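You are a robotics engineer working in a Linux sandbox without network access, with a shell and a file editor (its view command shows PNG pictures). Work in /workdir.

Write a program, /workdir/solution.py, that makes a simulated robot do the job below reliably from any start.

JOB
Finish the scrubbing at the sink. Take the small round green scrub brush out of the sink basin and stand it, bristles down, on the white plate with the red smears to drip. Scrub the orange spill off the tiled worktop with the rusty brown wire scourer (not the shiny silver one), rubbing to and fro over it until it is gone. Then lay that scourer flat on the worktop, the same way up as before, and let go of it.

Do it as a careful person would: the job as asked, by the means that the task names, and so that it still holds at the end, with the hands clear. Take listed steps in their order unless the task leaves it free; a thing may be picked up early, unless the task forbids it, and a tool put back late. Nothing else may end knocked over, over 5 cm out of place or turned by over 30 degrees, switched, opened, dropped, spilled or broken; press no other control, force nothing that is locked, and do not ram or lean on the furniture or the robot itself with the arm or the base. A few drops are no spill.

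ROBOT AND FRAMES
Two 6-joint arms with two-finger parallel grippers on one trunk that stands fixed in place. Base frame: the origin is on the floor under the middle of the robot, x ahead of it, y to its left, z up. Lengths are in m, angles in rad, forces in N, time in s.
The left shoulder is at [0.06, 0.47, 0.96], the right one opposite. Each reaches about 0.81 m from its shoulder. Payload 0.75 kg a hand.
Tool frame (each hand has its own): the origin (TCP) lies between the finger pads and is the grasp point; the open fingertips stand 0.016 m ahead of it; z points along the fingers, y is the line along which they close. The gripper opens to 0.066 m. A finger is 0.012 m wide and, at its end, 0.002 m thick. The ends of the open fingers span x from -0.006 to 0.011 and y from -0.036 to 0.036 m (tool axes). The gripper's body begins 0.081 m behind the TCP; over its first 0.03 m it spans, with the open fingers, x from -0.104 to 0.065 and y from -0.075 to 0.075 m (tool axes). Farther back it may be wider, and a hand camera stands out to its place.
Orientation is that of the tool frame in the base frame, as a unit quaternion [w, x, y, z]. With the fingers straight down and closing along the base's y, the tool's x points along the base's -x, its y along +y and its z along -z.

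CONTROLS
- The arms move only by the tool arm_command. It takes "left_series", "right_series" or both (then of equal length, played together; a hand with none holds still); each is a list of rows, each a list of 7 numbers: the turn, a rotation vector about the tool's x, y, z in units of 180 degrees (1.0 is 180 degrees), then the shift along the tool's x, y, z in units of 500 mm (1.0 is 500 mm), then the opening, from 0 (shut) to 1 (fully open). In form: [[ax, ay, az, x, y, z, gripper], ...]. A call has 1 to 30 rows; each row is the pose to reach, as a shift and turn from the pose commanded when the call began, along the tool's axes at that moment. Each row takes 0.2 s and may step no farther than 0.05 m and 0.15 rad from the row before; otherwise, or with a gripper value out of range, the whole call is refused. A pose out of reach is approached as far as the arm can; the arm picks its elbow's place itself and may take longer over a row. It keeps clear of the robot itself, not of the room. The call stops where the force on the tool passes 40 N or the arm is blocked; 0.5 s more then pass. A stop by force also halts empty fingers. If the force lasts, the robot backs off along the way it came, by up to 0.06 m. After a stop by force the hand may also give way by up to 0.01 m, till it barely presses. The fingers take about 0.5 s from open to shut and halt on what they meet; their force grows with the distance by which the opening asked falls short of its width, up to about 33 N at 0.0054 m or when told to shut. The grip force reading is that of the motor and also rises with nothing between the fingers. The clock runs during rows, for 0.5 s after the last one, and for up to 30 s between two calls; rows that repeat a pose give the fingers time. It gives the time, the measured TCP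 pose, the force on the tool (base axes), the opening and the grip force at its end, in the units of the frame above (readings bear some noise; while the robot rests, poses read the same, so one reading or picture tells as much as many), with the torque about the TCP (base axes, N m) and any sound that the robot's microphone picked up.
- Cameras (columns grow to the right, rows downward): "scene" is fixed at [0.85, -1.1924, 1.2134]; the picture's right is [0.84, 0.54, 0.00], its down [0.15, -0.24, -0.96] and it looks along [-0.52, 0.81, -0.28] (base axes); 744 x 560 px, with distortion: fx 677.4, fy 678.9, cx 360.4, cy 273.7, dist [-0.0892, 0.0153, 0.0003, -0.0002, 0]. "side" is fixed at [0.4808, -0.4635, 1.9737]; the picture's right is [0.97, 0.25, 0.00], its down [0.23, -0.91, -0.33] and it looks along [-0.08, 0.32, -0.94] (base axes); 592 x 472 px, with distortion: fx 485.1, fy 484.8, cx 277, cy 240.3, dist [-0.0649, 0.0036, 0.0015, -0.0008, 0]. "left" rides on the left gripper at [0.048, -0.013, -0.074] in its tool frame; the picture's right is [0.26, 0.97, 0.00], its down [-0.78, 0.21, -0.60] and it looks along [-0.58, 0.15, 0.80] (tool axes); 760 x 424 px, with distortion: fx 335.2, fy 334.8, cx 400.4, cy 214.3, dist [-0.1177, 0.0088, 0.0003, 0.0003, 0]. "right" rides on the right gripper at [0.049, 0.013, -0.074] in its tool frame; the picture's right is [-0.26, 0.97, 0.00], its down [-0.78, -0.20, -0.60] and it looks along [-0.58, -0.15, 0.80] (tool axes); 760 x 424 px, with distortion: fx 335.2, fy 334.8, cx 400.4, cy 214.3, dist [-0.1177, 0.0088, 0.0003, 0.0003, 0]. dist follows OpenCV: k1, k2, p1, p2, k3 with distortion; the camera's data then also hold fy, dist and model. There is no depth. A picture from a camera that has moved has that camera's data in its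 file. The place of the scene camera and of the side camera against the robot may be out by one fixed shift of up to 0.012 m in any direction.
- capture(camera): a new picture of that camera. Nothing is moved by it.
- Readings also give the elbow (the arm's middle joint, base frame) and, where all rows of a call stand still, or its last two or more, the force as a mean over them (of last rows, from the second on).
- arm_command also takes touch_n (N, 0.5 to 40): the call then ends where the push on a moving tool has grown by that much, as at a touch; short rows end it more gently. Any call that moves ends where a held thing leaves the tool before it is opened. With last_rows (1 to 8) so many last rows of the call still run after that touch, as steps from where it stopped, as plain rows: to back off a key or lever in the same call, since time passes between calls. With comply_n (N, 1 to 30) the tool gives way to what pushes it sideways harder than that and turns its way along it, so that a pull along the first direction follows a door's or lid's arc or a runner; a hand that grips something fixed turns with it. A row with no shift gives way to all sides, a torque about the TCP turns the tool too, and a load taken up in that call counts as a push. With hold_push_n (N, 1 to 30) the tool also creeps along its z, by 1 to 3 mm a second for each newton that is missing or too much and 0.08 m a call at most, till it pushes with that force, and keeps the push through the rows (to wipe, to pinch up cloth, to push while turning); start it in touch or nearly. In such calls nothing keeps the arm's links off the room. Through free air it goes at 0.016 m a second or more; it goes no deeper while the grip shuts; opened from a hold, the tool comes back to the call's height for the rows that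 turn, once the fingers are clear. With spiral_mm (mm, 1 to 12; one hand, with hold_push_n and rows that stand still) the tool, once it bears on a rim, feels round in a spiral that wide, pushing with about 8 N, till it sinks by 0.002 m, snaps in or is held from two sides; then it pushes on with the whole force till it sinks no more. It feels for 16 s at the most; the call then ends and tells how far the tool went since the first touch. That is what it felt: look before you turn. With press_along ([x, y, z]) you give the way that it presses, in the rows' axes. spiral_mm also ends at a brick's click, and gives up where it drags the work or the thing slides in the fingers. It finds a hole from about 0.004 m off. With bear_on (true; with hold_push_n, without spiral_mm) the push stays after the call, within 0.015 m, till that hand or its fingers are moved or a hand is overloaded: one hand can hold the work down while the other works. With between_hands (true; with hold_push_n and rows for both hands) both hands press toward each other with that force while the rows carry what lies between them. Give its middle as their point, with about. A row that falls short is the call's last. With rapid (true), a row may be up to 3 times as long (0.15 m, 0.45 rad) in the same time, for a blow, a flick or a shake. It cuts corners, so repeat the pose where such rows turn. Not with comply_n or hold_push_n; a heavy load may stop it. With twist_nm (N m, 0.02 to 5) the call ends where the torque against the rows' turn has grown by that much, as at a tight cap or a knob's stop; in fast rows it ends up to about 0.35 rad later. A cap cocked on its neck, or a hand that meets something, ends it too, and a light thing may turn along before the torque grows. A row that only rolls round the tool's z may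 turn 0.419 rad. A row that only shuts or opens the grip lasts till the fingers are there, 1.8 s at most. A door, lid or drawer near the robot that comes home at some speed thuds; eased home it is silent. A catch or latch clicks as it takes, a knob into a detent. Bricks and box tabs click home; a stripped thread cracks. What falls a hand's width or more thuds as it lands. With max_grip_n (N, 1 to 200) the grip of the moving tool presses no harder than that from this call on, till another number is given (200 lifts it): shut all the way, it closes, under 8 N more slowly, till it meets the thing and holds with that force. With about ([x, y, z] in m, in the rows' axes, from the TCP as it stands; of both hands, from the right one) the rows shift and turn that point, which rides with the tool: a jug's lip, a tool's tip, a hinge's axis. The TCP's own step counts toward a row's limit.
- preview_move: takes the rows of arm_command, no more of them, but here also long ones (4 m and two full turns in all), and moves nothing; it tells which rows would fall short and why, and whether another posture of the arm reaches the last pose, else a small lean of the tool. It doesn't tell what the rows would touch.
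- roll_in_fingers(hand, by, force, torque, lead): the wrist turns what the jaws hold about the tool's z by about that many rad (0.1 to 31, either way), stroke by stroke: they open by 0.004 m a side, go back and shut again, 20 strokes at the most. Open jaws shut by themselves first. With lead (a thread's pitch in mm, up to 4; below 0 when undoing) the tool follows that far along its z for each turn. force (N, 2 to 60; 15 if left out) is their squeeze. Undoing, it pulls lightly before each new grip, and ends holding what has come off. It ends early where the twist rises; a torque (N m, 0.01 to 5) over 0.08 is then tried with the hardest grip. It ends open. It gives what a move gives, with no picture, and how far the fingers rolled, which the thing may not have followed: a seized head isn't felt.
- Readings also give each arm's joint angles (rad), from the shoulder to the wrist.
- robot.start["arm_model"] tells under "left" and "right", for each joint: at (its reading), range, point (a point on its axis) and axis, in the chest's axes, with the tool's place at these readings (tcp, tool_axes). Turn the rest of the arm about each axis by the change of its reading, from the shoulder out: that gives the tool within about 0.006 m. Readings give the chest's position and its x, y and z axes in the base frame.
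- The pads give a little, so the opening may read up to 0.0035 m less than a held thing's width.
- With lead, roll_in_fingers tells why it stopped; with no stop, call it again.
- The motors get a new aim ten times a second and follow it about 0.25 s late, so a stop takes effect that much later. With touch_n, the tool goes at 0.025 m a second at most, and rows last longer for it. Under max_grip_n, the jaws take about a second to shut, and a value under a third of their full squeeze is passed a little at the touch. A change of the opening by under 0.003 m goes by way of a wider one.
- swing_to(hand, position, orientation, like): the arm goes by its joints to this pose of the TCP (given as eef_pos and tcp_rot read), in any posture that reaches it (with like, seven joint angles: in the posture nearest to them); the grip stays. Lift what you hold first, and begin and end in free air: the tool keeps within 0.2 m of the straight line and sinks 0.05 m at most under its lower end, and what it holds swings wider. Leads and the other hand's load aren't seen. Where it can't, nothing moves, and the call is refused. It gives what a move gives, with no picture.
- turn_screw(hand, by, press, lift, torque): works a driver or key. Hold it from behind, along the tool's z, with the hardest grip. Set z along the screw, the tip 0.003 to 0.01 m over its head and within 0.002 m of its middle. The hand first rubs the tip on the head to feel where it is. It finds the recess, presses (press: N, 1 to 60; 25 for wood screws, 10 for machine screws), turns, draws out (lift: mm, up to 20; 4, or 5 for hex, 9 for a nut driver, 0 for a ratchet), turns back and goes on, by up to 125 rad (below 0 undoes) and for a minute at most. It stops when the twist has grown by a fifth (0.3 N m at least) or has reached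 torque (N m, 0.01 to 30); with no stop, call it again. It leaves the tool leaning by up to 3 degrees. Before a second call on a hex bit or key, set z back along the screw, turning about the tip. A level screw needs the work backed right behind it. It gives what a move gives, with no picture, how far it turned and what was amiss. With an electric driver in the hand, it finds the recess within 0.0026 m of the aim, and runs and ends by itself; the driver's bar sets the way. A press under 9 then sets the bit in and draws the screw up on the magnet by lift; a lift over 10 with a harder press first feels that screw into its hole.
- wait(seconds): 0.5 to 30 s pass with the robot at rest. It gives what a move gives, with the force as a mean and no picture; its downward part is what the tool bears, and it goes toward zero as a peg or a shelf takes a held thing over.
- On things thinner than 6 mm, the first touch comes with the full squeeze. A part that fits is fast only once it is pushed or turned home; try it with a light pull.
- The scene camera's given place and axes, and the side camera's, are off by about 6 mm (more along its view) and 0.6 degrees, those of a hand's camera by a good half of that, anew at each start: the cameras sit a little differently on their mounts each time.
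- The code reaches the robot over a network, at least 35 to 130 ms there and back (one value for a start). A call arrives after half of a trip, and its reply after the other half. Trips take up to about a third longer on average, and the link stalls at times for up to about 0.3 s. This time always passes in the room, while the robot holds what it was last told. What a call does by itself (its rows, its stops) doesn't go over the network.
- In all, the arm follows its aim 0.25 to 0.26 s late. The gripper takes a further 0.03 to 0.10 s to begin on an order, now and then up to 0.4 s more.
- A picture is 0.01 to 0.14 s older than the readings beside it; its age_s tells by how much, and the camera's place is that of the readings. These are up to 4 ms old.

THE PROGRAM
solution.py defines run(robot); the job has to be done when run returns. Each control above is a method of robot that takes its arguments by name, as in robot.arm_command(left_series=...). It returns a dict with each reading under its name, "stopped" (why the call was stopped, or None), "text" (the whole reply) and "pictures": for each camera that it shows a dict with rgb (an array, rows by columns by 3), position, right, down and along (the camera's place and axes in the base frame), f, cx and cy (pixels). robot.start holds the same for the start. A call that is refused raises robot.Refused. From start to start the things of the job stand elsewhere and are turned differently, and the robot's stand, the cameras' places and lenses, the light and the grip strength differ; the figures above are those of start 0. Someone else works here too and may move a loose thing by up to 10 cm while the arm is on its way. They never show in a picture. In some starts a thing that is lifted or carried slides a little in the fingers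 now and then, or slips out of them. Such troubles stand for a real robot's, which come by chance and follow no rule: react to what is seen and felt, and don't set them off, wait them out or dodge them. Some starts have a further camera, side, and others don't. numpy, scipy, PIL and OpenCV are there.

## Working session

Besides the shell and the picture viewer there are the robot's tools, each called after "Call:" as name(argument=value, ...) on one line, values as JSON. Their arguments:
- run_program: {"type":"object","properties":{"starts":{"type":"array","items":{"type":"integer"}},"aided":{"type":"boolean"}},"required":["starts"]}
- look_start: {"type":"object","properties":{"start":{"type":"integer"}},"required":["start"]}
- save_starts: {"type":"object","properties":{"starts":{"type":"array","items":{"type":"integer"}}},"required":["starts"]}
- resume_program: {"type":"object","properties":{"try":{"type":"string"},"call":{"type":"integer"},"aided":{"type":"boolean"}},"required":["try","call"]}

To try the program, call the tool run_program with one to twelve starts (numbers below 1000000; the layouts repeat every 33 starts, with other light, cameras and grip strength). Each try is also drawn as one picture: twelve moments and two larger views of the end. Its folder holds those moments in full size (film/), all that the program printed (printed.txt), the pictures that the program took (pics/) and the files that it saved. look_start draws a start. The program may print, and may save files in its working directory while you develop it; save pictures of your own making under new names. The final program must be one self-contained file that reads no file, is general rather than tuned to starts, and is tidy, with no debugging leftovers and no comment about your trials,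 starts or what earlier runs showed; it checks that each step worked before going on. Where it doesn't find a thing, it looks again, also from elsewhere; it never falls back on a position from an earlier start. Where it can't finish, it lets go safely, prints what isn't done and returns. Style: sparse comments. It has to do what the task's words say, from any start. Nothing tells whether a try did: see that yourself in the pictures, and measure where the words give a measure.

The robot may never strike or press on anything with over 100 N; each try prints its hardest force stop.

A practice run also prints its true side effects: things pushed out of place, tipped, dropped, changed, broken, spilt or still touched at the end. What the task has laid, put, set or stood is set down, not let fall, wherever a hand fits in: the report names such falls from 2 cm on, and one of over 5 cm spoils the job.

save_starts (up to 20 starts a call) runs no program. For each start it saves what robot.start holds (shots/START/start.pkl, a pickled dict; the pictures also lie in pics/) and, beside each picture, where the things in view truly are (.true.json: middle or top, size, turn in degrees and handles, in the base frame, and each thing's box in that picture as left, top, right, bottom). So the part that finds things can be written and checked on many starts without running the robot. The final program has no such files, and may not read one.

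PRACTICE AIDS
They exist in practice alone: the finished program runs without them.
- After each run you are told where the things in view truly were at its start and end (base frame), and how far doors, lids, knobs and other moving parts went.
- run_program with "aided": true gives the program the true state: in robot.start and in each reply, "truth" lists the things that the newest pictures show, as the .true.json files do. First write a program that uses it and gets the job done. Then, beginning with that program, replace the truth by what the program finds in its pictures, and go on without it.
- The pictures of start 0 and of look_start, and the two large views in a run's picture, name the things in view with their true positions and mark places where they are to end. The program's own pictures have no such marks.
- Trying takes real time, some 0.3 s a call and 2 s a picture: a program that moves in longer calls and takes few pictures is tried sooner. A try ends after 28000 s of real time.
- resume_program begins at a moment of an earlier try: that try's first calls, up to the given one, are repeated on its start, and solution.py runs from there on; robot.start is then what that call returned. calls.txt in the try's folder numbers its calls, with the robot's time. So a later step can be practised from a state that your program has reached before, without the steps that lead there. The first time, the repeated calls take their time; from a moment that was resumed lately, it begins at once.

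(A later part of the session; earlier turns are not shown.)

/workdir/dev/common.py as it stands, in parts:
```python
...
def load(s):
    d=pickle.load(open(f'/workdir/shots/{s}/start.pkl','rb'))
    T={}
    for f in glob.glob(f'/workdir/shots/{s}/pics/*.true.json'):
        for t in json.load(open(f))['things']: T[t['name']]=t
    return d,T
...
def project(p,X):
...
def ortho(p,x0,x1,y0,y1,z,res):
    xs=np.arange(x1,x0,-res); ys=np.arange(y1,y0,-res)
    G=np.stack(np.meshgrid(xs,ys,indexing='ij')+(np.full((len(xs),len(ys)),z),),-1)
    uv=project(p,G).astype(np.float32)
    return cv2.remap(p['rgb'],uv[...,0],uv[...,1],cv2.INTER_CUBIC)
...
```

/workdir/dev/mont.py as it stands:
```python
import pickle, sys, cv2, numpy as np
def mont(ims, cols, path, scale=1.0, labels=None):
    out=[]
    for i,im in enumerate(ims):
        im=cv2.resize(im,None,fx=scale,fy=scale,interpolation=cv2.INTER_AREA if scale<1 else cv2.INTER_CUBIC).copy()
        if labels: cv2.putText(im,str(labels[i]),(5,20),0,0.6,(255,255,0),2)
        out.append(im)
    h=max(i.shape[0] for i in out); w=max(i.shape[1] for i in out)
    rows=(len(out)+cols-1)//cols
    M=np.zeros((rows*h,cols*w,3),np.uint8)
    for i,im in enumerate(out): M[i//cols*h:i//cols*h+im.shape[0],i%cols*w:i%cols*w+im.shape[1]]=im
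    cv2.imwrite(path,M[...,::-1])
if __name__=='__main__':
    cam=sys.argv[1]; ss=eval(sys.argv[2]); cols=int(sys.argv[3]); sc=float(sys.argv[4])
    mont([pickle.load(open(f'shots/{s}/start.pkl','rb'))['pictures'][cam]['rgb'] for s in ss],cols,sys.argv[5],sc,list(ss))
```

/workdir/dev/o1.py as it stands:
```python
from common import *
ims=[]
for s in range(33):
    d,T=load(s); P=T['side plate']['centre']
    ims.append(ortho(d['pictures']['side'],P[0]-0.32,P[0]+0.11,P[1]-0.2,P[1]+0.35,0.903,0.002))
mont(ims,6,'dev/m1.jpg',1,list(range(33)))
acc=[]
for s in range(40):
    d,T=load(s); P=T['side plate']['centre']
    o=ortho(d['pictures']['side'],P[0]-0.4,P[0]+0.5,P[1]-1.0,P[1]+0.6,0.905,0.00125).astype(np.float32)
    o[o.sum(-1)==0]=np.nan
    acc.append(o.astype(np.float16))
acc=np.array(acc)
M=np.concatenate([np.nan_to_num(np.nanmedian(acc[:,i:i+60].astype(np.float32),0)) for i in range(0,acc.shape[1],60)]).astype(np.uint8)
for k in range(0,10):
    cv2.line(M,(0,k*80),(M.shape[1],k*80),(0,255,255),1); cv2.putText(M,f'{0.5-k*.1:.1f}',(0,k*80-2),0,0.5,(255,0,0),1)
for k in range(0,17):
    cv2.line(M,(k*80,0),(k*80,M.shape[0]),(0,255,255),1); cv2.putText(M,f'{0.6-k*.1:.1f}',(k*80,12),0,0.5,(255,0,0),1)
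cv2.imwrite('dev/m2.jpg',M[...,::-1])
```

View /workdir/dev/m1.jpg

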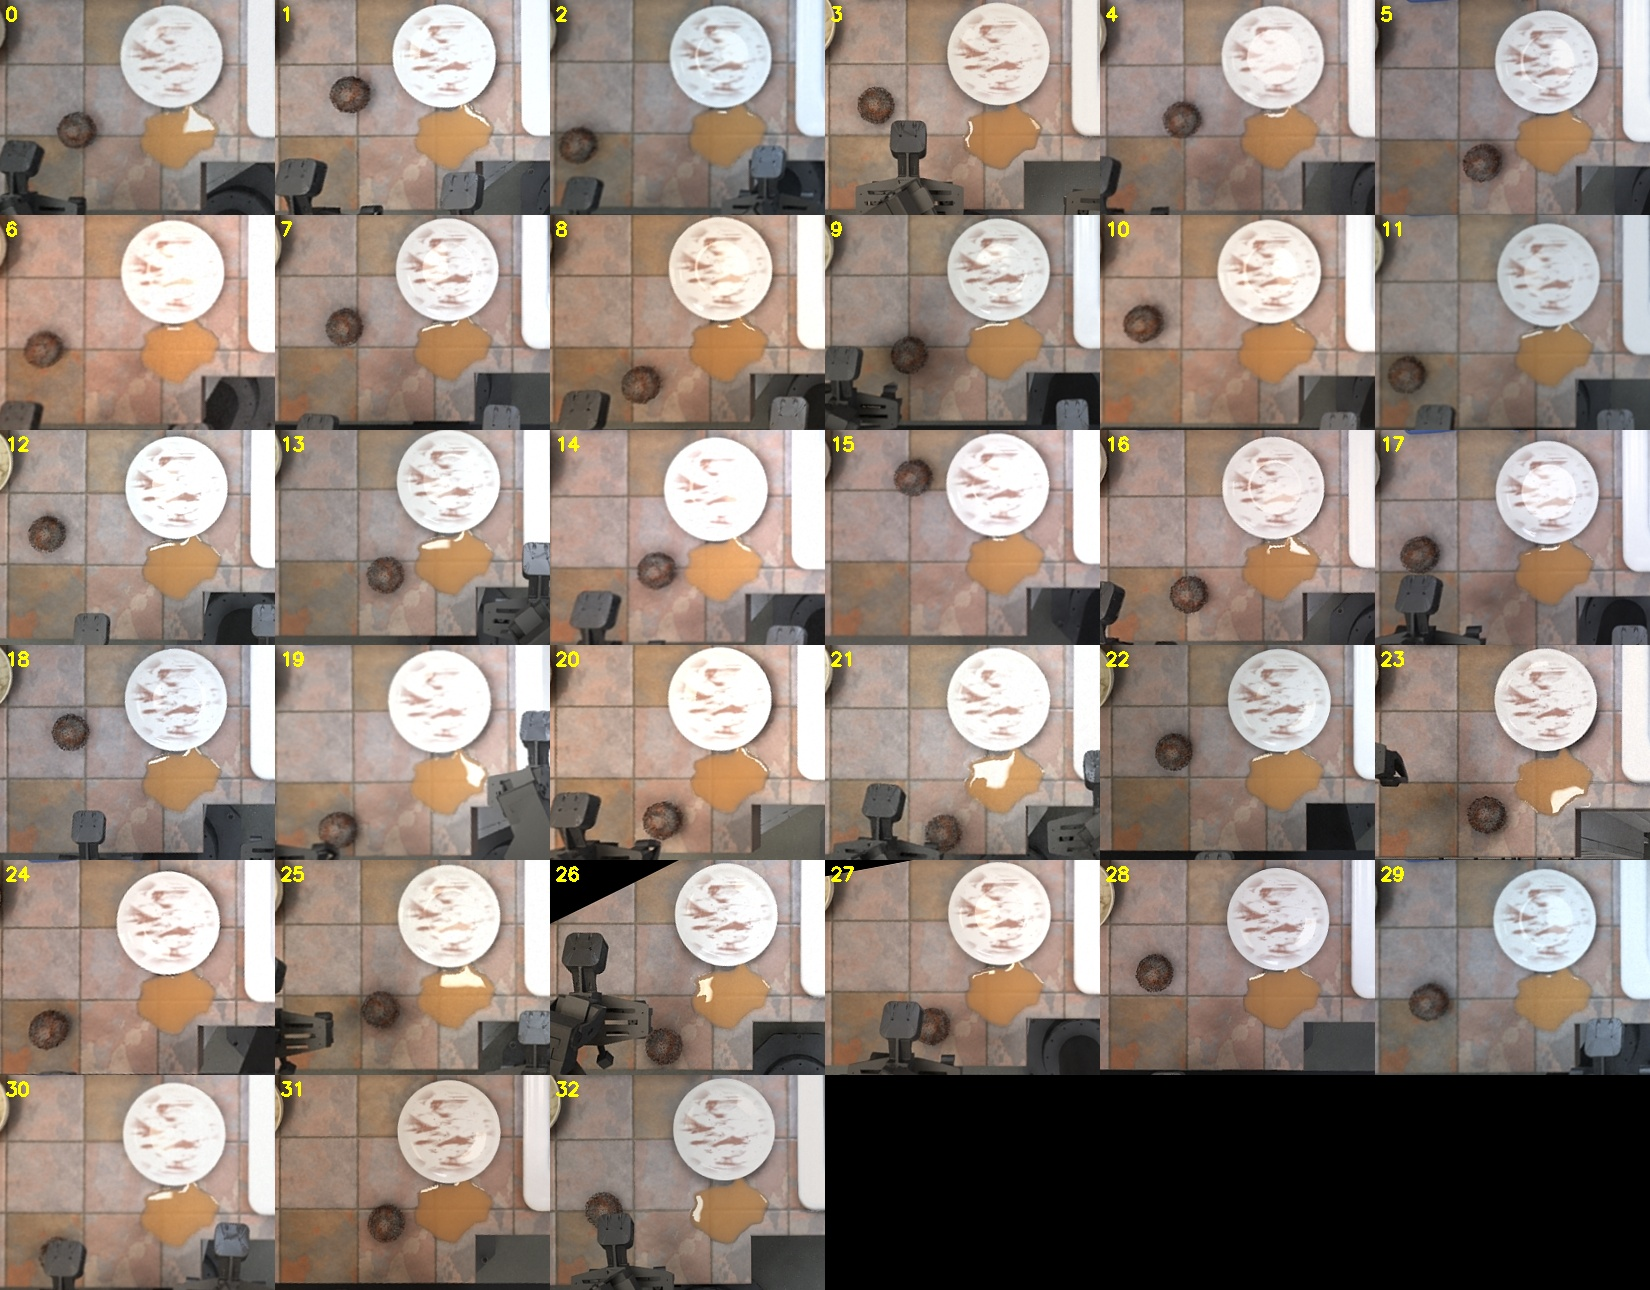

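View /workdir/dev/m2.jpg

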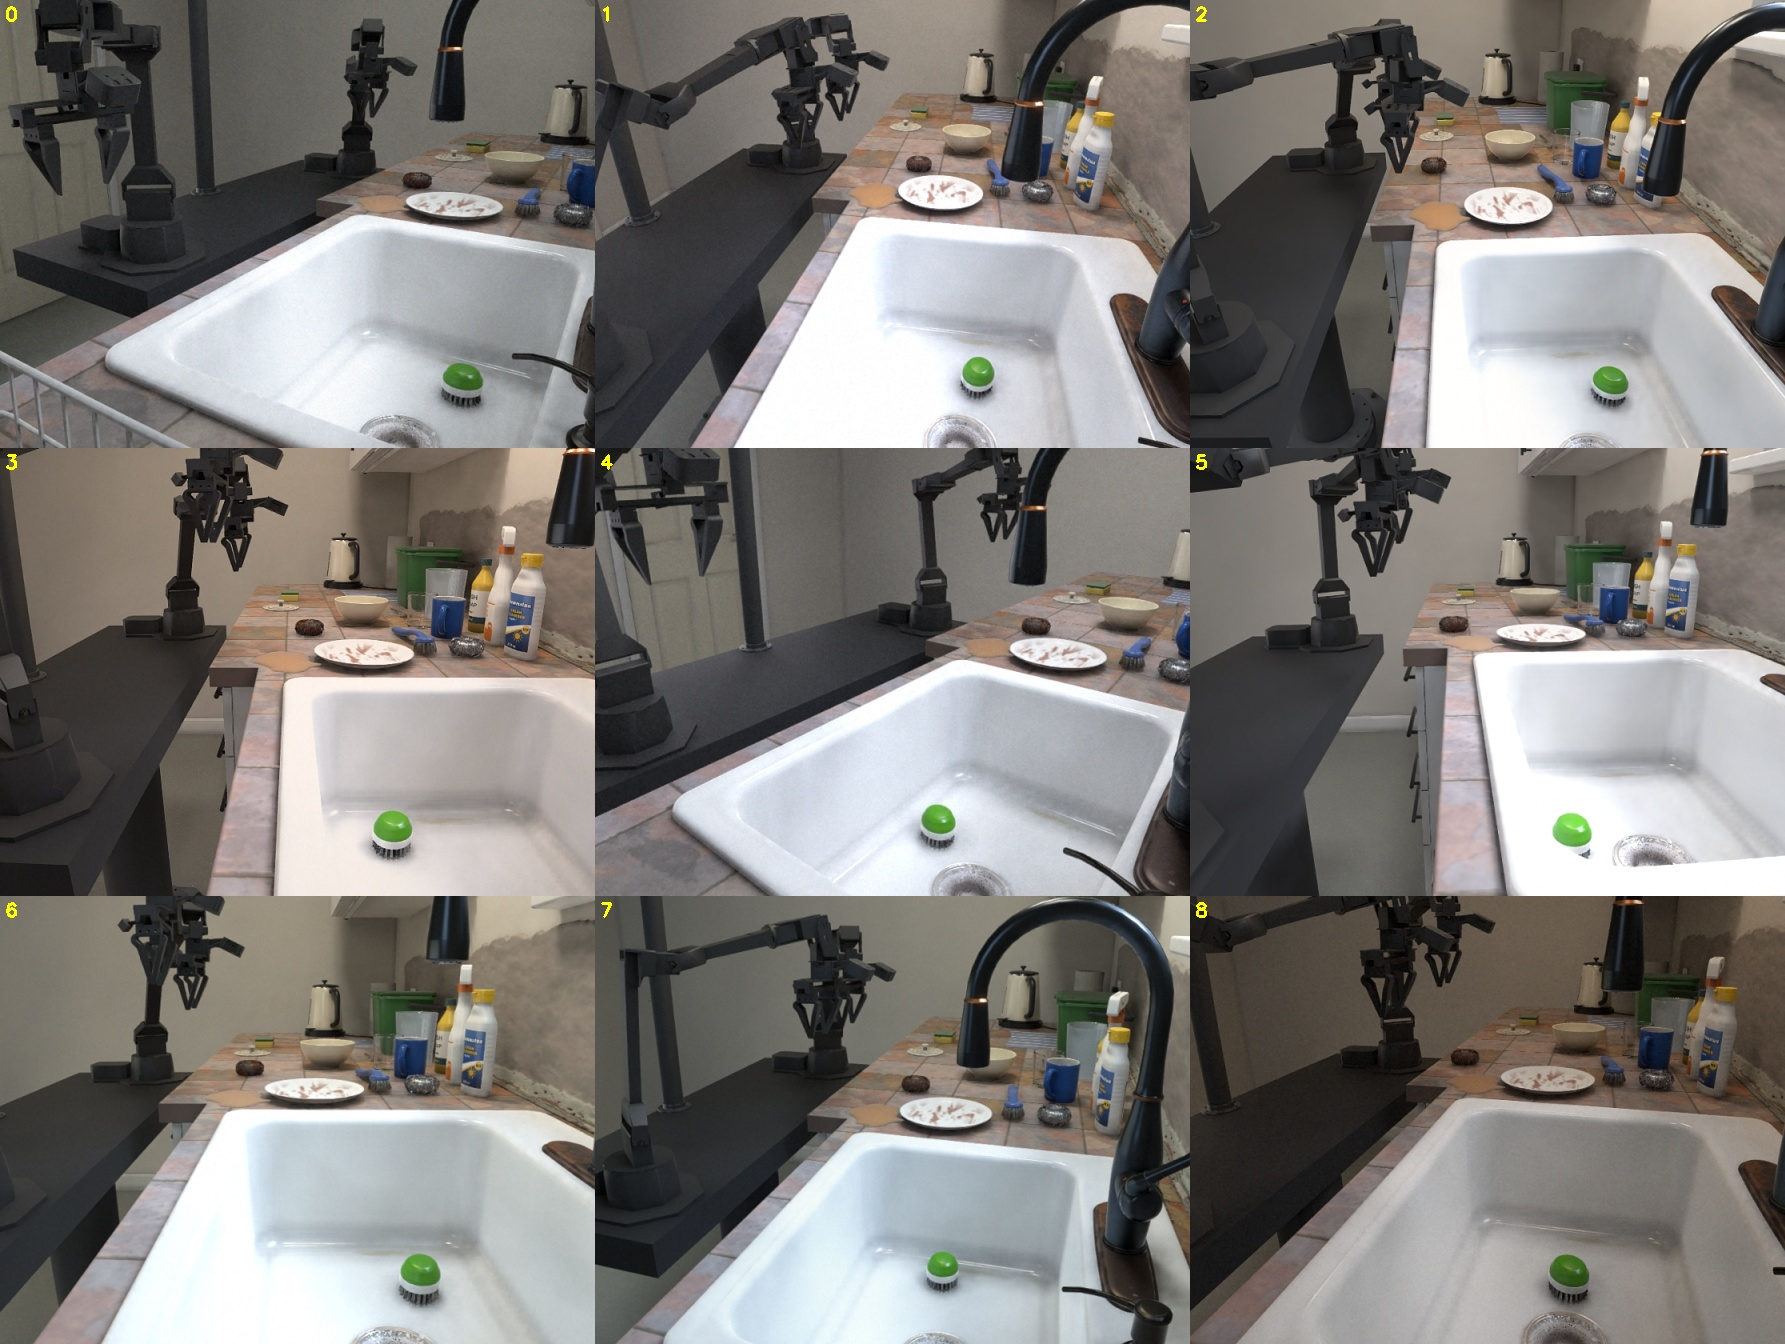

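```bash
cd /workdir; sed -i 's/xs=np.arange(x1,x0,-res); ys=np.arange(y1,y0,-res)/xs=x1-res*np.arange(round((x1-x0)\/res)); ys=y1-res*np.arange(round((y1-y0)\/res))/' dev/common.py; python3 dev/o1.py 2>&1 | tail -3
cat > dev/o2.py <<'E'
from common import *
ims=[];lab=[]
for s in [0,2,3,4,6,8,9,12,16,22,26,30]:
    d,T=load(s); p=d['pictures']['scene']
    u,v=project(p,T['palm scrub brush']['centre']).astype(int)
    im=cv2.copyMakeBorder(p['rgb'],60,60,60,60,0)
    ims.append(im[v+60-45:v+60+45,u+60-45:u+60+45])
    b=np.array(T['palm scrub brush']['centre'])-p['position']
    lab.append(f"{s} {(T['palm scrub brush']['yaw']-np.degrees(np.arctan2(b[1],b[0])))%180:.0f}")
for s in [0,2,8,11,20,24]:
    d,T=load(s); p=d['pictures']['left']
    b=[t for t in json.load(open(f'shots/{s}/pics/000_left.true.json'))['things'] if 'rusty' in t['name']][0]['box']
    u,v=(b[0]+b[2])//2,(b[1]+b[3])//2
    im=cv2.copyMakeBorder(p['rgb'],70,70,70,70,0)
    ims.append(cv2.resize(im[v:v+140,u:u+140],(90,90),interpolation=cv2.INTER_AREA));lab.append(s)
for s in [3,5,9,22,26,30]:
    d,T=load(s); p=d['pictures']['scene']
    u,v=project(p,T['worn rusty scourer']['centre']).astype(int)
    im=cv2.copyMakeBorder(p['rgb'],60,60,60,60,0)
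    ims.append(cv2.resize(im[v+30:v+90,u+30:u+90],(90,90),interpolation=cv2.INTER_CUBIC));lab.append(s)
mont(ims,6,'dev/m1.jpg',3,lab)
E
python3 dev/o2.py
```

```text
/workdir/dev/o1.py:14: RuntimeWarning: All-NaN slice encountered
  M=np.concatenate([np.nan_to_num(np.nanmedian(acc[:,i:i+60].astype(np.float32),0)) for i in range(0,acc.shape[1],60)]).astype(np.uint8)
```

View /workdir/dev/m2.jpg

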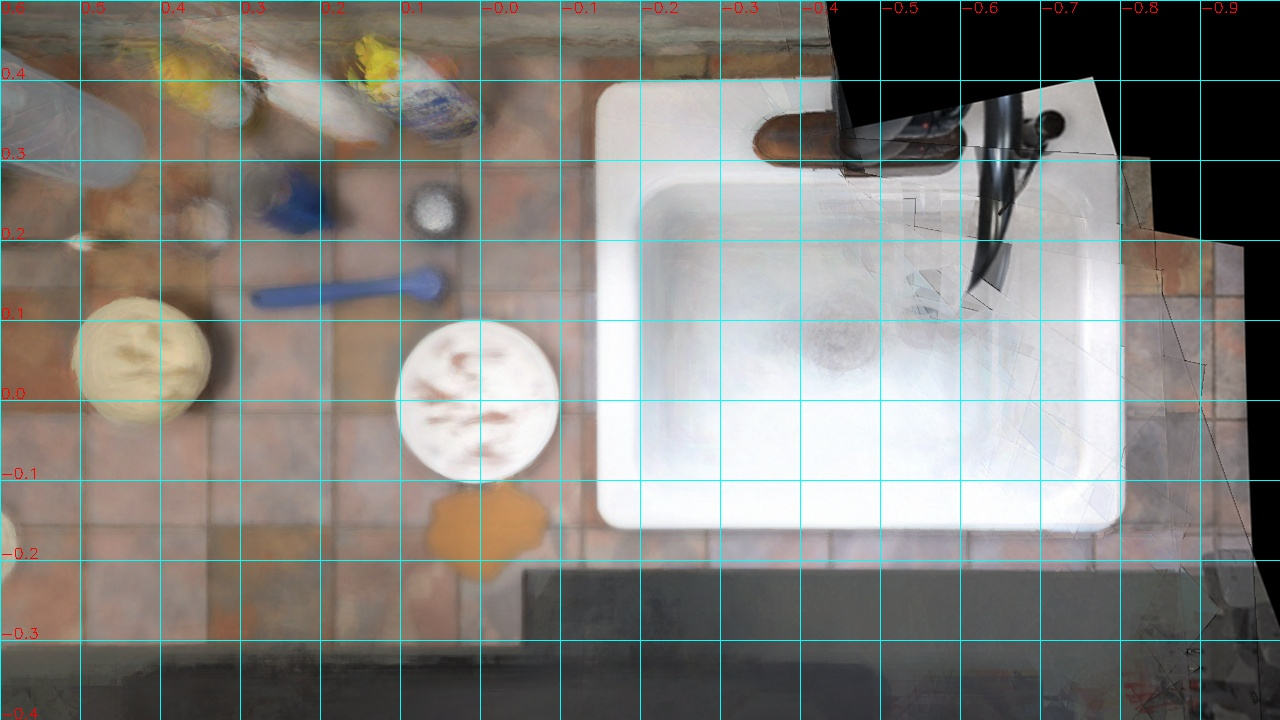

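View /workdir/dev/m1.jpg

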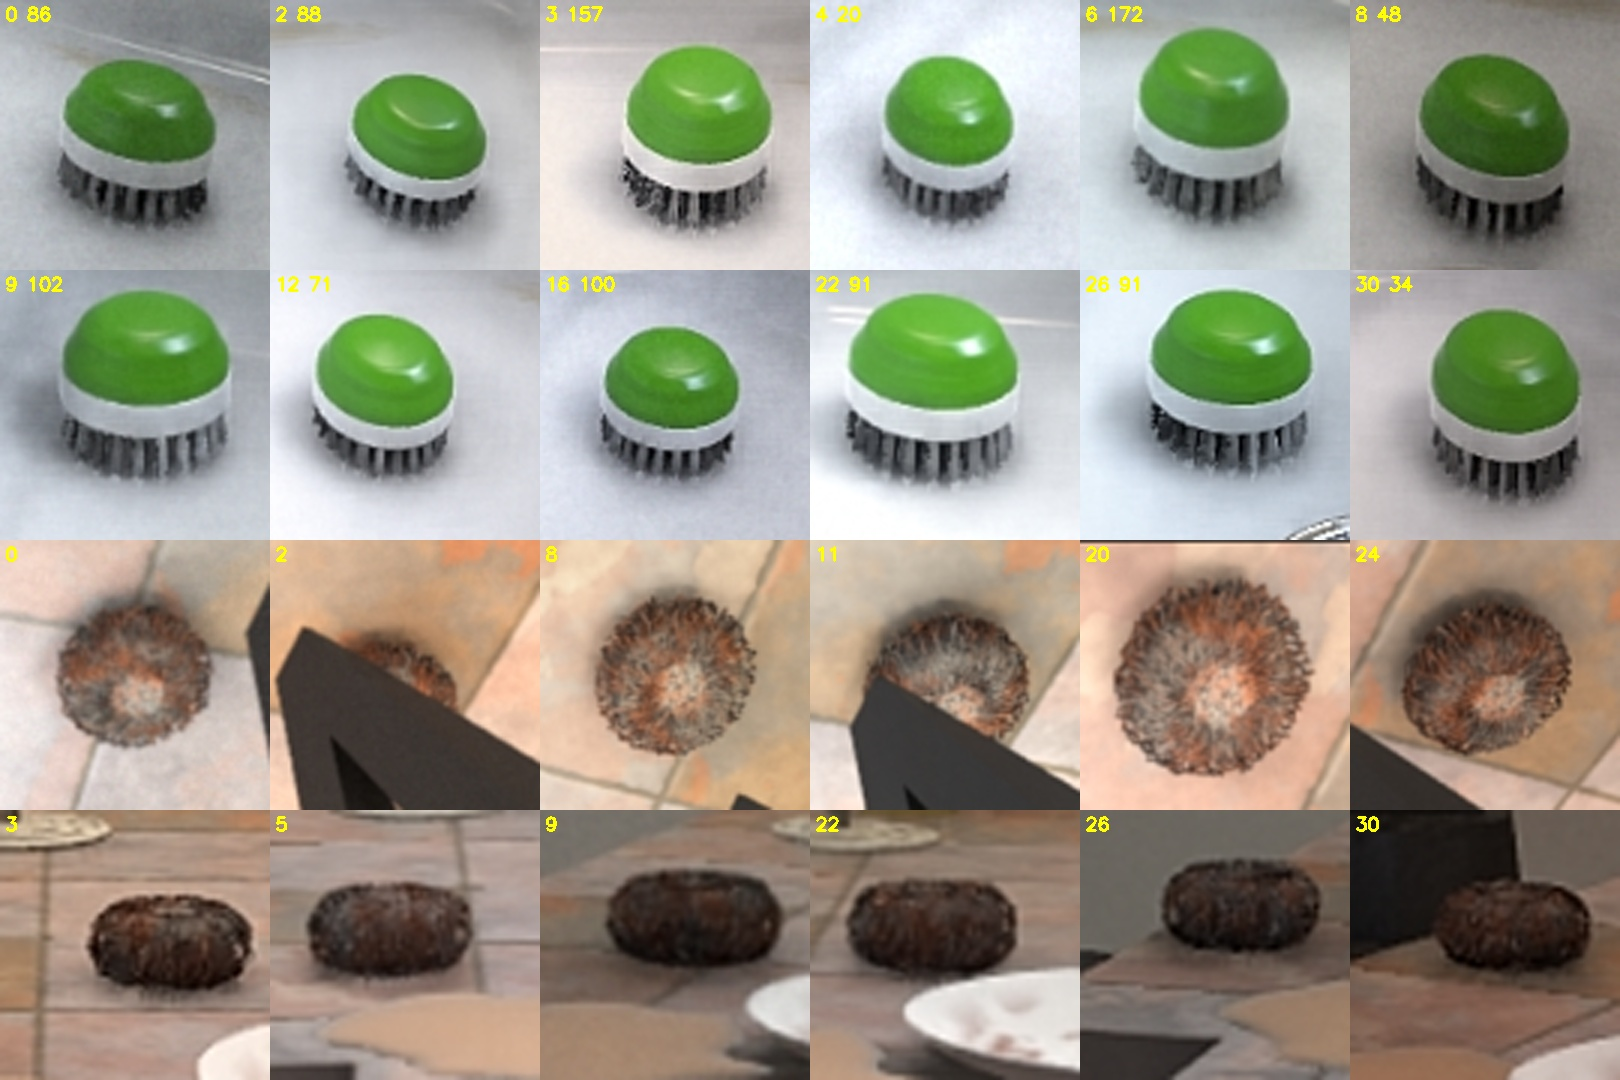

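```bash
cd /workdir; cat > dev/lib0.py <<'E'
import numpy as np, cv2, pickle, time
from scipy.spatial.transform import Rotation as Rot

DOWN = np.diag([-1.0, 1.0, -1.0])
def rz(a): return Rot.from_rotvec([0,0,a]).as_matrix()
def ry(a): return Rot.from_rotvec([0,a,0]).as_matrix()

class Arm:
    def __init__(s, robot, side):
        s.robot, s.side, s.r, s.grip = robot, side, robot.start, 1.0
    @property
    def p(s): return np.array(s.r[s.side+'_eef_pos'])
    @property
    def R(s):
        w,x,y,z = s.r[s.side+'_tcp_rot']; return Rot.from_quat([x,y,z,w]).as_matrix()
    def log(s, tag):
        r=s.r; h=s.side
        print(tag, 't',r['time'],'p',r[h+'_eef_pos'],'rv',np.degrees(Rot.from_matrix(s.R@DOWN.T).as_rotvec()).round(1),'F',r[h+'_force'],'w',r[h+'_grip_width'],r[h+'_finger_force'],r['stopped'])
    def rows(s, rows, **kw):
        s.r = s.robot.arm_command(**{s.side+'_series':[list(map(float,x)) for x in rows]}, **kw); return s.r
    def by(s, d, R=None, step=0.03, hold=0, **kw):
        R0=s.R; d=R0.T@np.array(d,float)
        rv=np.zeros(3) if R is None else Rot.from_matrix(R0.T@R).as_rotvec()
        n=int(max(1,np.ceil(np.linalg.norm(d)/step),np.ceil(np.linalg.norm(rv)/0.12)))
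        rows=[[*(rv*k/n/np.pi),*(d*k/n/0.5),s.grip] for k in range(1,n+1)]
        return s.rows(rows+[rows[-1]]*hold,**kw)
    def to(s,p,R=None,**kw): return s.by(np.array(p)-s.p,R,**kw)
    def jaws(s,g,**kw):
        s.grip=g; return s.rows([[0]*6+[g]]*2,**kw)
def thing(r,name):
    for t in r.get('truth') or []:
        if name in t['name']: return t
E
cat > dev/e1.py <<'E'
def run(robot):
    L=Arm(robot,'left')
    print(type(robot.start['truth']), dir(robot))
    tr=robot.start['truth']
    print(tr)
    S=np.array(thing(robot.start,'rusty')['centre'])
    r=L.to(S+[0,0,0.12],DOWN); print(r['text']); print(r.keys(), list(r['pictures']))
    L.log('a'); L.to(S+[0,0,0.12],DOWN); L.log('b')
    r=robot.capture(camera='left'); print(r['text'], r.keys())
    print(robot.preview_move(left_series=[[0,0,0,0,0,0.1,1]]))
    L.to(S+[0,0,0.05],DOWN); L.log('c')
    L.to(S+[0,0,0.05],DOWN); L.log('c')
    for c in ('left','scene','side'): robot.capture(camera=c)
    for k in range(10):
        L.by([0,0,-0.006],hold=2); L.log('d'); print(thing(L.r,'rusty'))
    for c in ('left','scene'): r=robot.capture(camera=c)
    print(thing(r,'rusty'))
    L.jaws(0); L.log('shut')
    for c in ('left','scene'): r=robot.capture(camera=c)
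    L.by([0,0,0.06]); L.log('up')
    for c in ('left','scene'): r=robot.capture(camera=c)
    print(thing(r,'rusty'))
E
cat dev/lib0.py dev/e1.py > solution.py
```

```text
(no output)
```

Call:
run_program(starts=[9], aided=true)

```text
start 9: the program ran to its end; ended at 18 s after 27 calls; force stops 1, the hardest at 40 N; side effects: none; picture: runs/003_start9/film.png
truly, at the start (base frame, m): palm scrub brush middle [0.501, -0.174, 0.723], turned 27.0 degrees; side plate middle [0.55, 0.12, 0.913], turned -90.0 degrees; worn rusty scourer middle [0.382, 0.295, 0.92], turned 27.0 degrees; cereal bowl middle [0.6, 0.5, 0.937], turned -90.0 degrees; dish brush middle [0.685, 0.275, 0.923], turned -86.0 degrees; top drawer middle [0.552, 0.32, 0.767], slid to 0.0 (shut 0.0, open 0.64); mug middle [0.785, 0.33, 0.95], turned -120.0 degrees; tumbler middle [0.76, 0.46, 0.949], turned -90.0 degrees; steel scourer middle [0.78, 0.17, 0.92], turned -90.0 degrees
truly, at the end (base frame, m): palm scrub brush middle [0.501, -0.174, 0.723], turned 27.0 degrees; side plate middle [0.55, 0.12, 0.913], turned -90.0 degrees; worn rusty scourer middle [0.428, 0.28, 0.921]; tiled worktop top [0.62, 0.77, 0.903], turned -90.0 degrees; top drawer middle [0.552, 0.32, 0.767], slid to 0.0 (shut 0.0, open 0.64); cereal bowl middle [0.6, 0.5, 0.937], turned -90.0 degrees; dish brush middle [0.685, 0.275, 0.923], turned -86.0 degrees; second drawer middle [0.552, 0.32, 0.614], slid to 0.0 (shut 0.0, open 0.64); mug middle [0.785, 0.33, 0.95], turned -120.0 degrees; tumbler middle [0.76, 0.46, 0.949], turned -90.0 degrees; steel scourer middle [0.78, 0.17, 0.92], turned -90.0 degrees
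truly, parts that move: top drawer slides from 0 (shut) to 640 (open) mm: 0 at the start, 0 to 0 on the way, 0 at the end; second drawer slides from 0 (shut) to 640 (open) mm: 0 at the start, 0 to 0 on the way, 0 at the end
0.296, 0.92], 'corners': [[0.412, 0.273, 0.916], [0.393, 0.33, 0.913], [0.347, 0.307, 0.927], [0.38, 0.257, 0.925]], 'top_z': 0.937}
d t 9.8 p [0.3826, 0.2959, 0.9409] rv [-0.3 -0.2  0. ] F [1.6, -0.5, 8.7] w 0.0659 0.0 None
{'name': 'worn rusty scourer', 'centre': [0.382, 0.296, 0.919], 'corners': [[0.412, 0.273, 0.916], [0.393, 0.33, 0.911], [0.348, 0.308, 0.927], [0.381, 0.258, 0.921]], 'top_z': 0.937}
d t 11.0 p [0.3828, 0.2962, 0.9352] rv [-0.2 -0.3 -0.1] F [1.1, -1.0, 9.4] w 0.0659 0.0 None
{'name': 'worn rusty scourer', 'centre': [0.381, 0.296, 0.919], 'corners': [[0.412, 0.273, 0.917], [0.392, 0.33, 0.911], [0.347, 0.308, 0.926], [0.371, 0.263, 0.924]], 'top_z': 0.937}
d t 12.2 p [0.383, 0.2967, 0.9295] rv [-0.1 -0.3 -0.1] F [-0.4, 1.1, 10.8] w 0.0659 0.1 None
{'name': 'worn rusty scourer', 'centre': [0.382, 0.297, 0.918], 'corners': [[0.412, 0.274, 0.917], [0.379, 0.335, 0.913], [0.348, 0.308, 0.926], [0.371, 0.263, 0.914]], 'top_z': 0.937}
d t 13.3 p [0.3832, 0.2966, 0.9233] rv [-0.1 -0.3 -0.1] F [1.3, 0.8, 10.0] w 0.0659 0.0 None
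{'name': 'worn rusty scourer', 'centre': [0.382, 0.295, 0.918], 'corners': [[0.413, 0.272, 0.915], [0.403, 0.322, 0.912], [0.357, 0.32, 0.908], [0.361, 0.267, 0.913]], 'top_z': 0.937}
d t 14.5 p [0.3841, 0.2959, 0.92] rv [-0.3 -0.7 -0.1] F [3.5, 0.0, 18.2] w 0.0656 0.2 None
{'name': 'worn rusty scourer', 'centre': [0.424, 0.274, 0.932], 'corners': [[0.456, 0.254, 0.921], [0.45, 0.297, 0.926], [0.393, 0.295, 0.944], [0.397, 0.251, 0.935]], 'top_z': 0.963}
d t 15.6 p [0.3843, 0.2958, 0.9197] rv [-0.7 -1.1 -0.3] F [2.0, -0.2, 28.5] w 0.0651 0.1 None
{'name': 'worn rusty scourer', 'centre': [0.427, 0.272, 0.921], 'corners': [[0.463, 0.286, 0.917], [0.403, 0.299, 0.915], [0.4, 0.248, 0.927], [0.46, 0.251, 0.931]], 'top_z': 0.938}
{'name': 'worn rusty scourer', 'centre': [0.427, 0.272, 0.921], 'corners': [[0.463, 0.286, 0.917], [0.403, 0.299, 0.915], [0.4, 0.248, 0.927], [0.46, 0.251, 0.931]], 'top_z': 0.938}
shut t 16.6 p [0.383, 0.2945, 0.9196] rv [-0.7 -1.4 -0.2] F [-4.1, 2.2, 0.0] w 0.0513 0.0 stopped in row 1 (left hand): the force on the tool passed its limit at 40 N (the readings are from after the stop); the commanded pose is now the measured one
up t 17.9 p [0.3833, 0.2943, 0.9671] rv [-0.7 -0.1  0. ] F [0.7, -1.3, -8.1] w 0.0 24.9 None
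{'name': 'worn rusty scourer', 'centre': [0.428, 0.28, 0.921], 'corners': [[0.466, 0.277, 0.917], [0.418, 0.314, 0.915], [0.393, 0.27, 0.927], [0.448, 0.246, 0.931]], 'top_z': 0.938}
```

```bash
cd /workdir; ls runs/*; ls runs/003_start9/pics runs/003_start9/film| tr '\n' ' '; cut -c1-700 runs/003_start9/printed.txt | head -60; head -5 runs/003_start9/calls.txt
```

```text
calls.txt
film
film.png
pics
printed.txt
solution.py
runs/003_start9/film: 00_0s.png 01_4s.png 02_4s.png 03_10s.png 04_16s.png 05_16s.png 06_16s.png 07_16s.png 08_17s.png 09_18s.png 10_18s.png 11_18s.png  runs/003_start9/pics: 000_left.json 000_left.png 000_right.json 000_right.png 000_scene.json 000_scene.png 000_side.json 000_side.png 003_left.json 003_left.png 007_left.json 007_left.png 008_scene.json 008_scene.png 009_side.json 009_side.png 022_left.json 022_left.png 023_scene.json 023_scene.png 025_left.json 025_left.png 026_scene.json 026_scene.png 028_left.json 028_left.png 029_scene.json 029_scene.png <class 'list'> ['Refused', '__class__', '__delattr__', '__dict__', '__dir__', '__doc__', '__eq__', '__firstlineno__', '__format__', '__ge__', '__getattr__', '__getattribute__', '__getstate__', '__gt__', '__hash__', '__init__', '__init_subclass__', '__le__', '__lt__', '__module__', '__ne__', '__new__', '__reduce__', '__reduce_ex__', '__repr__', '__setattr__', '__sizeof__', '__static_attributes__', '__str__', '__subclasshook__', '__weakref__', '_answer', '_n', 'start']
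[{'name': 'palm scrub brush', 'centre': [0.501, -0.174, 0.723], 'size': [0.065, 0.058, 0.054], 'yaw': 27.0, 'tilt': 0, 'foot_top_z': [0.696, 0.75]}, {'name': 'side plate', 'centre': [0.55, 0.12, 0.913], 'size': [0.2, 0.197, 0.02], 'yaw': -90.0, 'tilt': 0, 'foot_top_z': [0.903, 0.923]}, {'name': 'worn rusty scourer', 'centre': [0.382, 0.295, 0.92], 'size': [0.074, 0.074, 0.035], 'yaw': 27.0, 'tilt': 0, 'foot_top_z': [0.903, 0.938]}, {'name': 'cereal bowl', 'centre': [0.6, 0.5, 0.937], 'size': [0.15, 0.148, 0.068], 'yaw': -90.0, 'tilt': 0, 'foot_top_z': [0.903, 0.971]}, {'name': 'dish brush', 'centre': [0.685, 0.275, 0.923], 'size': [0.25, 0.05, 0.039], 'yaw': -86.0, 'tilt': 0, 'foot_top_z': [
time: 1.0
left_eef_pos: [0.3821, 0.2945, 1.0445]
left_tcp_rot: [0.001, 0.001, 1.0, 0.0]
left_force: [4.4, -1.6, 6.6]
left_wrist_torque: [0.16, 0.28, 0.0]
left_grip_width: 0.0659
left_finger_force: 0.1
left_joint angles: [0.499, 0.024, 0.0, 1.595, 0.0, 1.522, 0.496]
left_elbow: [0.1189, 0.4381, 1.2581]
right_eef_pos: [0.2899, -0.0246, 1.09]
right_tcp_rot: [-0.001, 0.0, 1.0, -0.002]
right_force: [-4.8, -8.8, -6.2]
right_wrist_torque: [0.14, -0.11, -0.02]
right_grip_width: 0.0659
right_finger_force: 0.0
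right_joint angles: [1.094, 0.668, 0.0, 0.449, 0.0, 2.03, 1.093]
right_elbow: [0.1668, -0.2631, 1.158]
left joints allow a turn about the tool's z of: [3.491, -2.443]
chest position: [-0.0001, -0.0002, 0.96]
chest axes: [[1.0, 0.0, 0.0], [0.0, 1.0, 0.0], [0.0, 0.0, 1.0]]
dict_keys(['stopped', 'text', 'time', 'left_eef_pos', 'left_tcp_rot', 'left_force', 'left_wrist_torque', 'left_grip_width', 'left_finger_force', 'left_joint angles', 'left_elbow', 'right_eef_pos', 'right_tcp_rot', 'right_force', 'right_wrist_torque', 'right_grip_width', 'right_finger_force', 'right_joint angles', 'right_elbow', "left joints allow a turn about the tool's z of", 'chest position', 'chest axes', 'truth', 'pictures']) []
a t 1.0 p [0.3821, 0.2945, 1.0445] rv [ 0.  -0.1 -0.1] F [4.4, -1.6, 6.6] w 0.0659 0.1 None
b t 1.8 p [0.3814, 0.2944, 1.0393] rv [ 0.  -0.1 -0.2] F [3.9, -2.5, 5.0] w 0.0659 0.0 None
taken dict_keys(['stopped', 'text', 'taken', 'truth', 'pictures'])
{'stopped': None, 'text': 'every row is in reach', 'every row is in reach': '', 'truth': [{'name': 'palm scrub brush', 'centre': [0.501, -0.174, 0.723], 'size': [0.065, 0.058, 0.054], 'yaw': 27.0, 'tilt': 0, 'foot_top_z': [0.696, 0.75]}, {'name': 'side plate', 'centre': [0.55, 0.12, 0.913], 'size': [0.2, 0.197, 0.02], 'yaw': -90.0, 'tilt': 0, 'foot_top_z': [0.903, 0.923]}, {'name': 'worn rusty scourer', 'centre': [0.382, 0.295, 0.92], 'size': [0.074, 0.074, 0.035], 'yaw': 27.0, 'tilt': 0, 'foot_top_z': [0.903, 0.938]}, {'name': 'cereal bowl', 'centre': [0.6, 0.5, 0.937], 'size': [0.15, 0.148, 0.068], 'yaw': -90.0, 'tilt': 0, 'foot_top_z': [0.903, 0.971]}, {'name': 'top drawer', 'centre': [0.
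c t 3.0 p [0.3832, 0.2949, 0.9734] rv [-0.2 -0.5  0.3] F [0.3, -1.4, 5.9] w 0.0659 0.1 None
c t 3.9 p [0.3832, 0.2953, 0.9693] rv [-0.3 -0.1 -0.1] F [1.4, -0.7, 6.4] w 0.0659 0.0 None
d t 5.2 p [0.382, 0.2959, 0.9629] rv [-0.2  0.1 -0.1] F [0.8, -1.0, 5.6] w 0.0659 0.1 None
{'name': 'worn rusty scourer', 'centre': [0.382, 0.295, 0.92], 'size': [0.074, 0.074, 0.035], 'yaw': 27.0, 'tilt': 0, 'foot_top_z': [0.903, 0.938]}
d t 6.4 p [0.3821, 0.2959, 0.9566] rv [-0.2  0.1 -0.1] F [1.4, -0.6, 5.7] w 0.0659 0.1 None
{'name': 'worn rusty scourer', 'centre': [0.382, 0.295, 0.92], 'size': [0.074, 0.074, 0.035], 'yaw': 27.0, 'tilt': 0, 'foot_top_z': [0.903, 0.938]}
d t 7.5 p [0.3824, 0.2958, 0.9497] rv [-0.2  0.1 -0.1] F [1.8, -0.3, 6.6] w 0.0659 0.1 None
{'name': 'worn rusty scourer', 'centre': [0.382, 0.295, 0.92], 'size': [0.074, 0.074, 0.035], 'yaw': 27.0, 'tilt': 0, 'foot_top_z': [0.903, 0.938]}
d t 8.7 p [0.3825, 0.2959, 0.9446] rv [-0.2  0.   0. ] F [1.1, 0.0, 7.4] w 0.0659 0.0 None
{'name': 'worn rusty scourer', 'centre': [0.382, 0.296, 0.92], 'corners': [[0.412, 0.273, 0.916], [0.393, 0.33, 0.913], [0.347, 0.307, 0.927], [0.38, 0.257, 0.925]], 'top_z': 0.937}
d t 9.8 p [0.3826, 0.2959, 0.9409] rv [-0.3 -0.2  0. ] F [1.6, -0.5, 8.7] w 0.0659 0.0 None
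{'name': 'worn rusty scourer', 'centre': [0.382, 0.296, 0.919], 'corners': [[0.412, 0.273, 0.916], [0.393, 0.33, 0.911], [0.348, 0.308, 0.927], [0.381, 0.258, 0.921]], 'top_z': 0.937}
d t 11.0 p [0.3828, 0.2962, 0.9352] rv [-0.2 -0.3 -0.1] F [1.1, -1.0, 9.4] w 0.0659 0.0 None
{'name': 'worn rusty scourer', 'centre': [0.381, 0.296, 0.919], 'corners': [[0.412, 0.273, 0.917], [0.392, 0.33, 0.911], [0.347, 0.308, 0.926], [0.371, 0.263, 0.924]], 'top_z': 0.937}
d t 12.2 p [0.383, 0.2967, 0.9295] rv [-0.1 -0.3 -0.1] F [-0.4, 1.1, 10.8] w 0.0659 0.1 None
{'name': 'worn rusty scourer', 'centre': [0.382, 0.297, 0.918], 'corners': [[0.412, 0.274, 0.917], [0.379, 0.335, 0.913], [0.348, 0.308, 0.926], [0.371, 0.263, 0.914]], 'top_z': 0.937}
d t 13.3 p [0.3832, 0.2966, 0.9233] rv [-0.1 -0.3 -0.1] F [1.3, 0.8, 10.0] w 0.0659 0.0 None
{'name': 'worn rusty scourer', 'centre': [0.382, 0.295, 0.918], 'corners': [[0.413, 0.272, 0.915], [0.403, 0.322, 0.912], [0.357, 0.32, 0.908], [0.361, 0.267, 0.913]], 'top_z': 0.937}
d t 14.5 p [0.3841, 0.2959, 0.92] rv [-0.3 -0.7 -0.1] F [3.5, 0.0, 18.2] w 0.0656 0.2 None
{'name': 'worn rusty scourer', 'centre': [0.424, 0.274, 0.932], 'corners': [[0.456, 0.254, 0.921], [0.45, 0.297, 0.926], [0.393, 0.295, 0.944], [0.397, 0.251, 0.935]], 'top_z': 0.963}
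d t 15.6 p [0.3843, 0.2958, 0.9197] rv [-0.7 -1.1 -0.3] F [2.0, -0.2, 28.5] w 0.0651 0.1 None
{'name': 'worn rusty scourer', 'centre': [0.427, 0.272, 0.921], 'corners': [[0.463, 0.286, 0.917], [0.403, 0.299, 0.915], [0.4, 0.248, 0.927], [0.46, 0.251, 0.931]], 'top_z': 0.938}
{'name': 'worn rusty scourer', 'centre': [0.427, 0.272, 0.921], 'corners': [[0.463, 0.286, 0.917], [0.403, 0.299, 0.915], [0.4, 0.248, 0.927], [0.46, 0.251, 0.931]], 'top_z': 0.938}
shut t 16.6 p [0.383, 0.2945, 0.9196] rv [-0.7 -1.4 -0.2] F [-4.1, 2.2, 0.0] w 0.0513 0.0 stopped in row 1 (left hand): the force on the tool passed its limit at 40 N (the readings are from after the stop); the commanded pose is now the measured one
up t 17.9 p [0.3833, 0.2943, 0.9671] rv [-0.7 -0.1  0. ] F [0.7, -1.3, -8.1] w 0.0 24.9 None
{'name': 'worn rusty scourer', 'centre': [0.428, 0.28, 0.921], 'corners': [[0.466, 0.277, 0.917], [0.418, 0.314, 0.915], [0.393, 0.27, 0.927], [0.448, 0.246, 0.931]], 'top_z': 0.938}
1 1.0 s arm_command
2 1.8 s arm_command
3 1.8 s capture
4 1.9 s preview_move
5 3.0 s arm_command
```

```bash
cd /workdir; cat > dev/v.py <<'E'
import sys,glob
from common import *
run=glob.glob(f'/workdir/runs/{int(sys.argv[1]):03d}_*')[0]
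names=sys.argv[4:]
fs=[f for n in names for f in sorted(glob.glob(f'{run}/pics/{n}*.png')+glob.glob(f'{run}/{n}*.png')+glob.glob(f'{run}/{n}*.jpg'))]
mont([cv2.imread(f)[...,::-1] for f in fs],int(sys.argv[2]),'/workdir/dev/m1.jpg',float(sys.argv[3]),[os.path.basename(f)[:-4] for f in fs])
E
python3 dev/v.py 3 2 0.9 003 007 022 028 008 029
```

```text
(no output)
```

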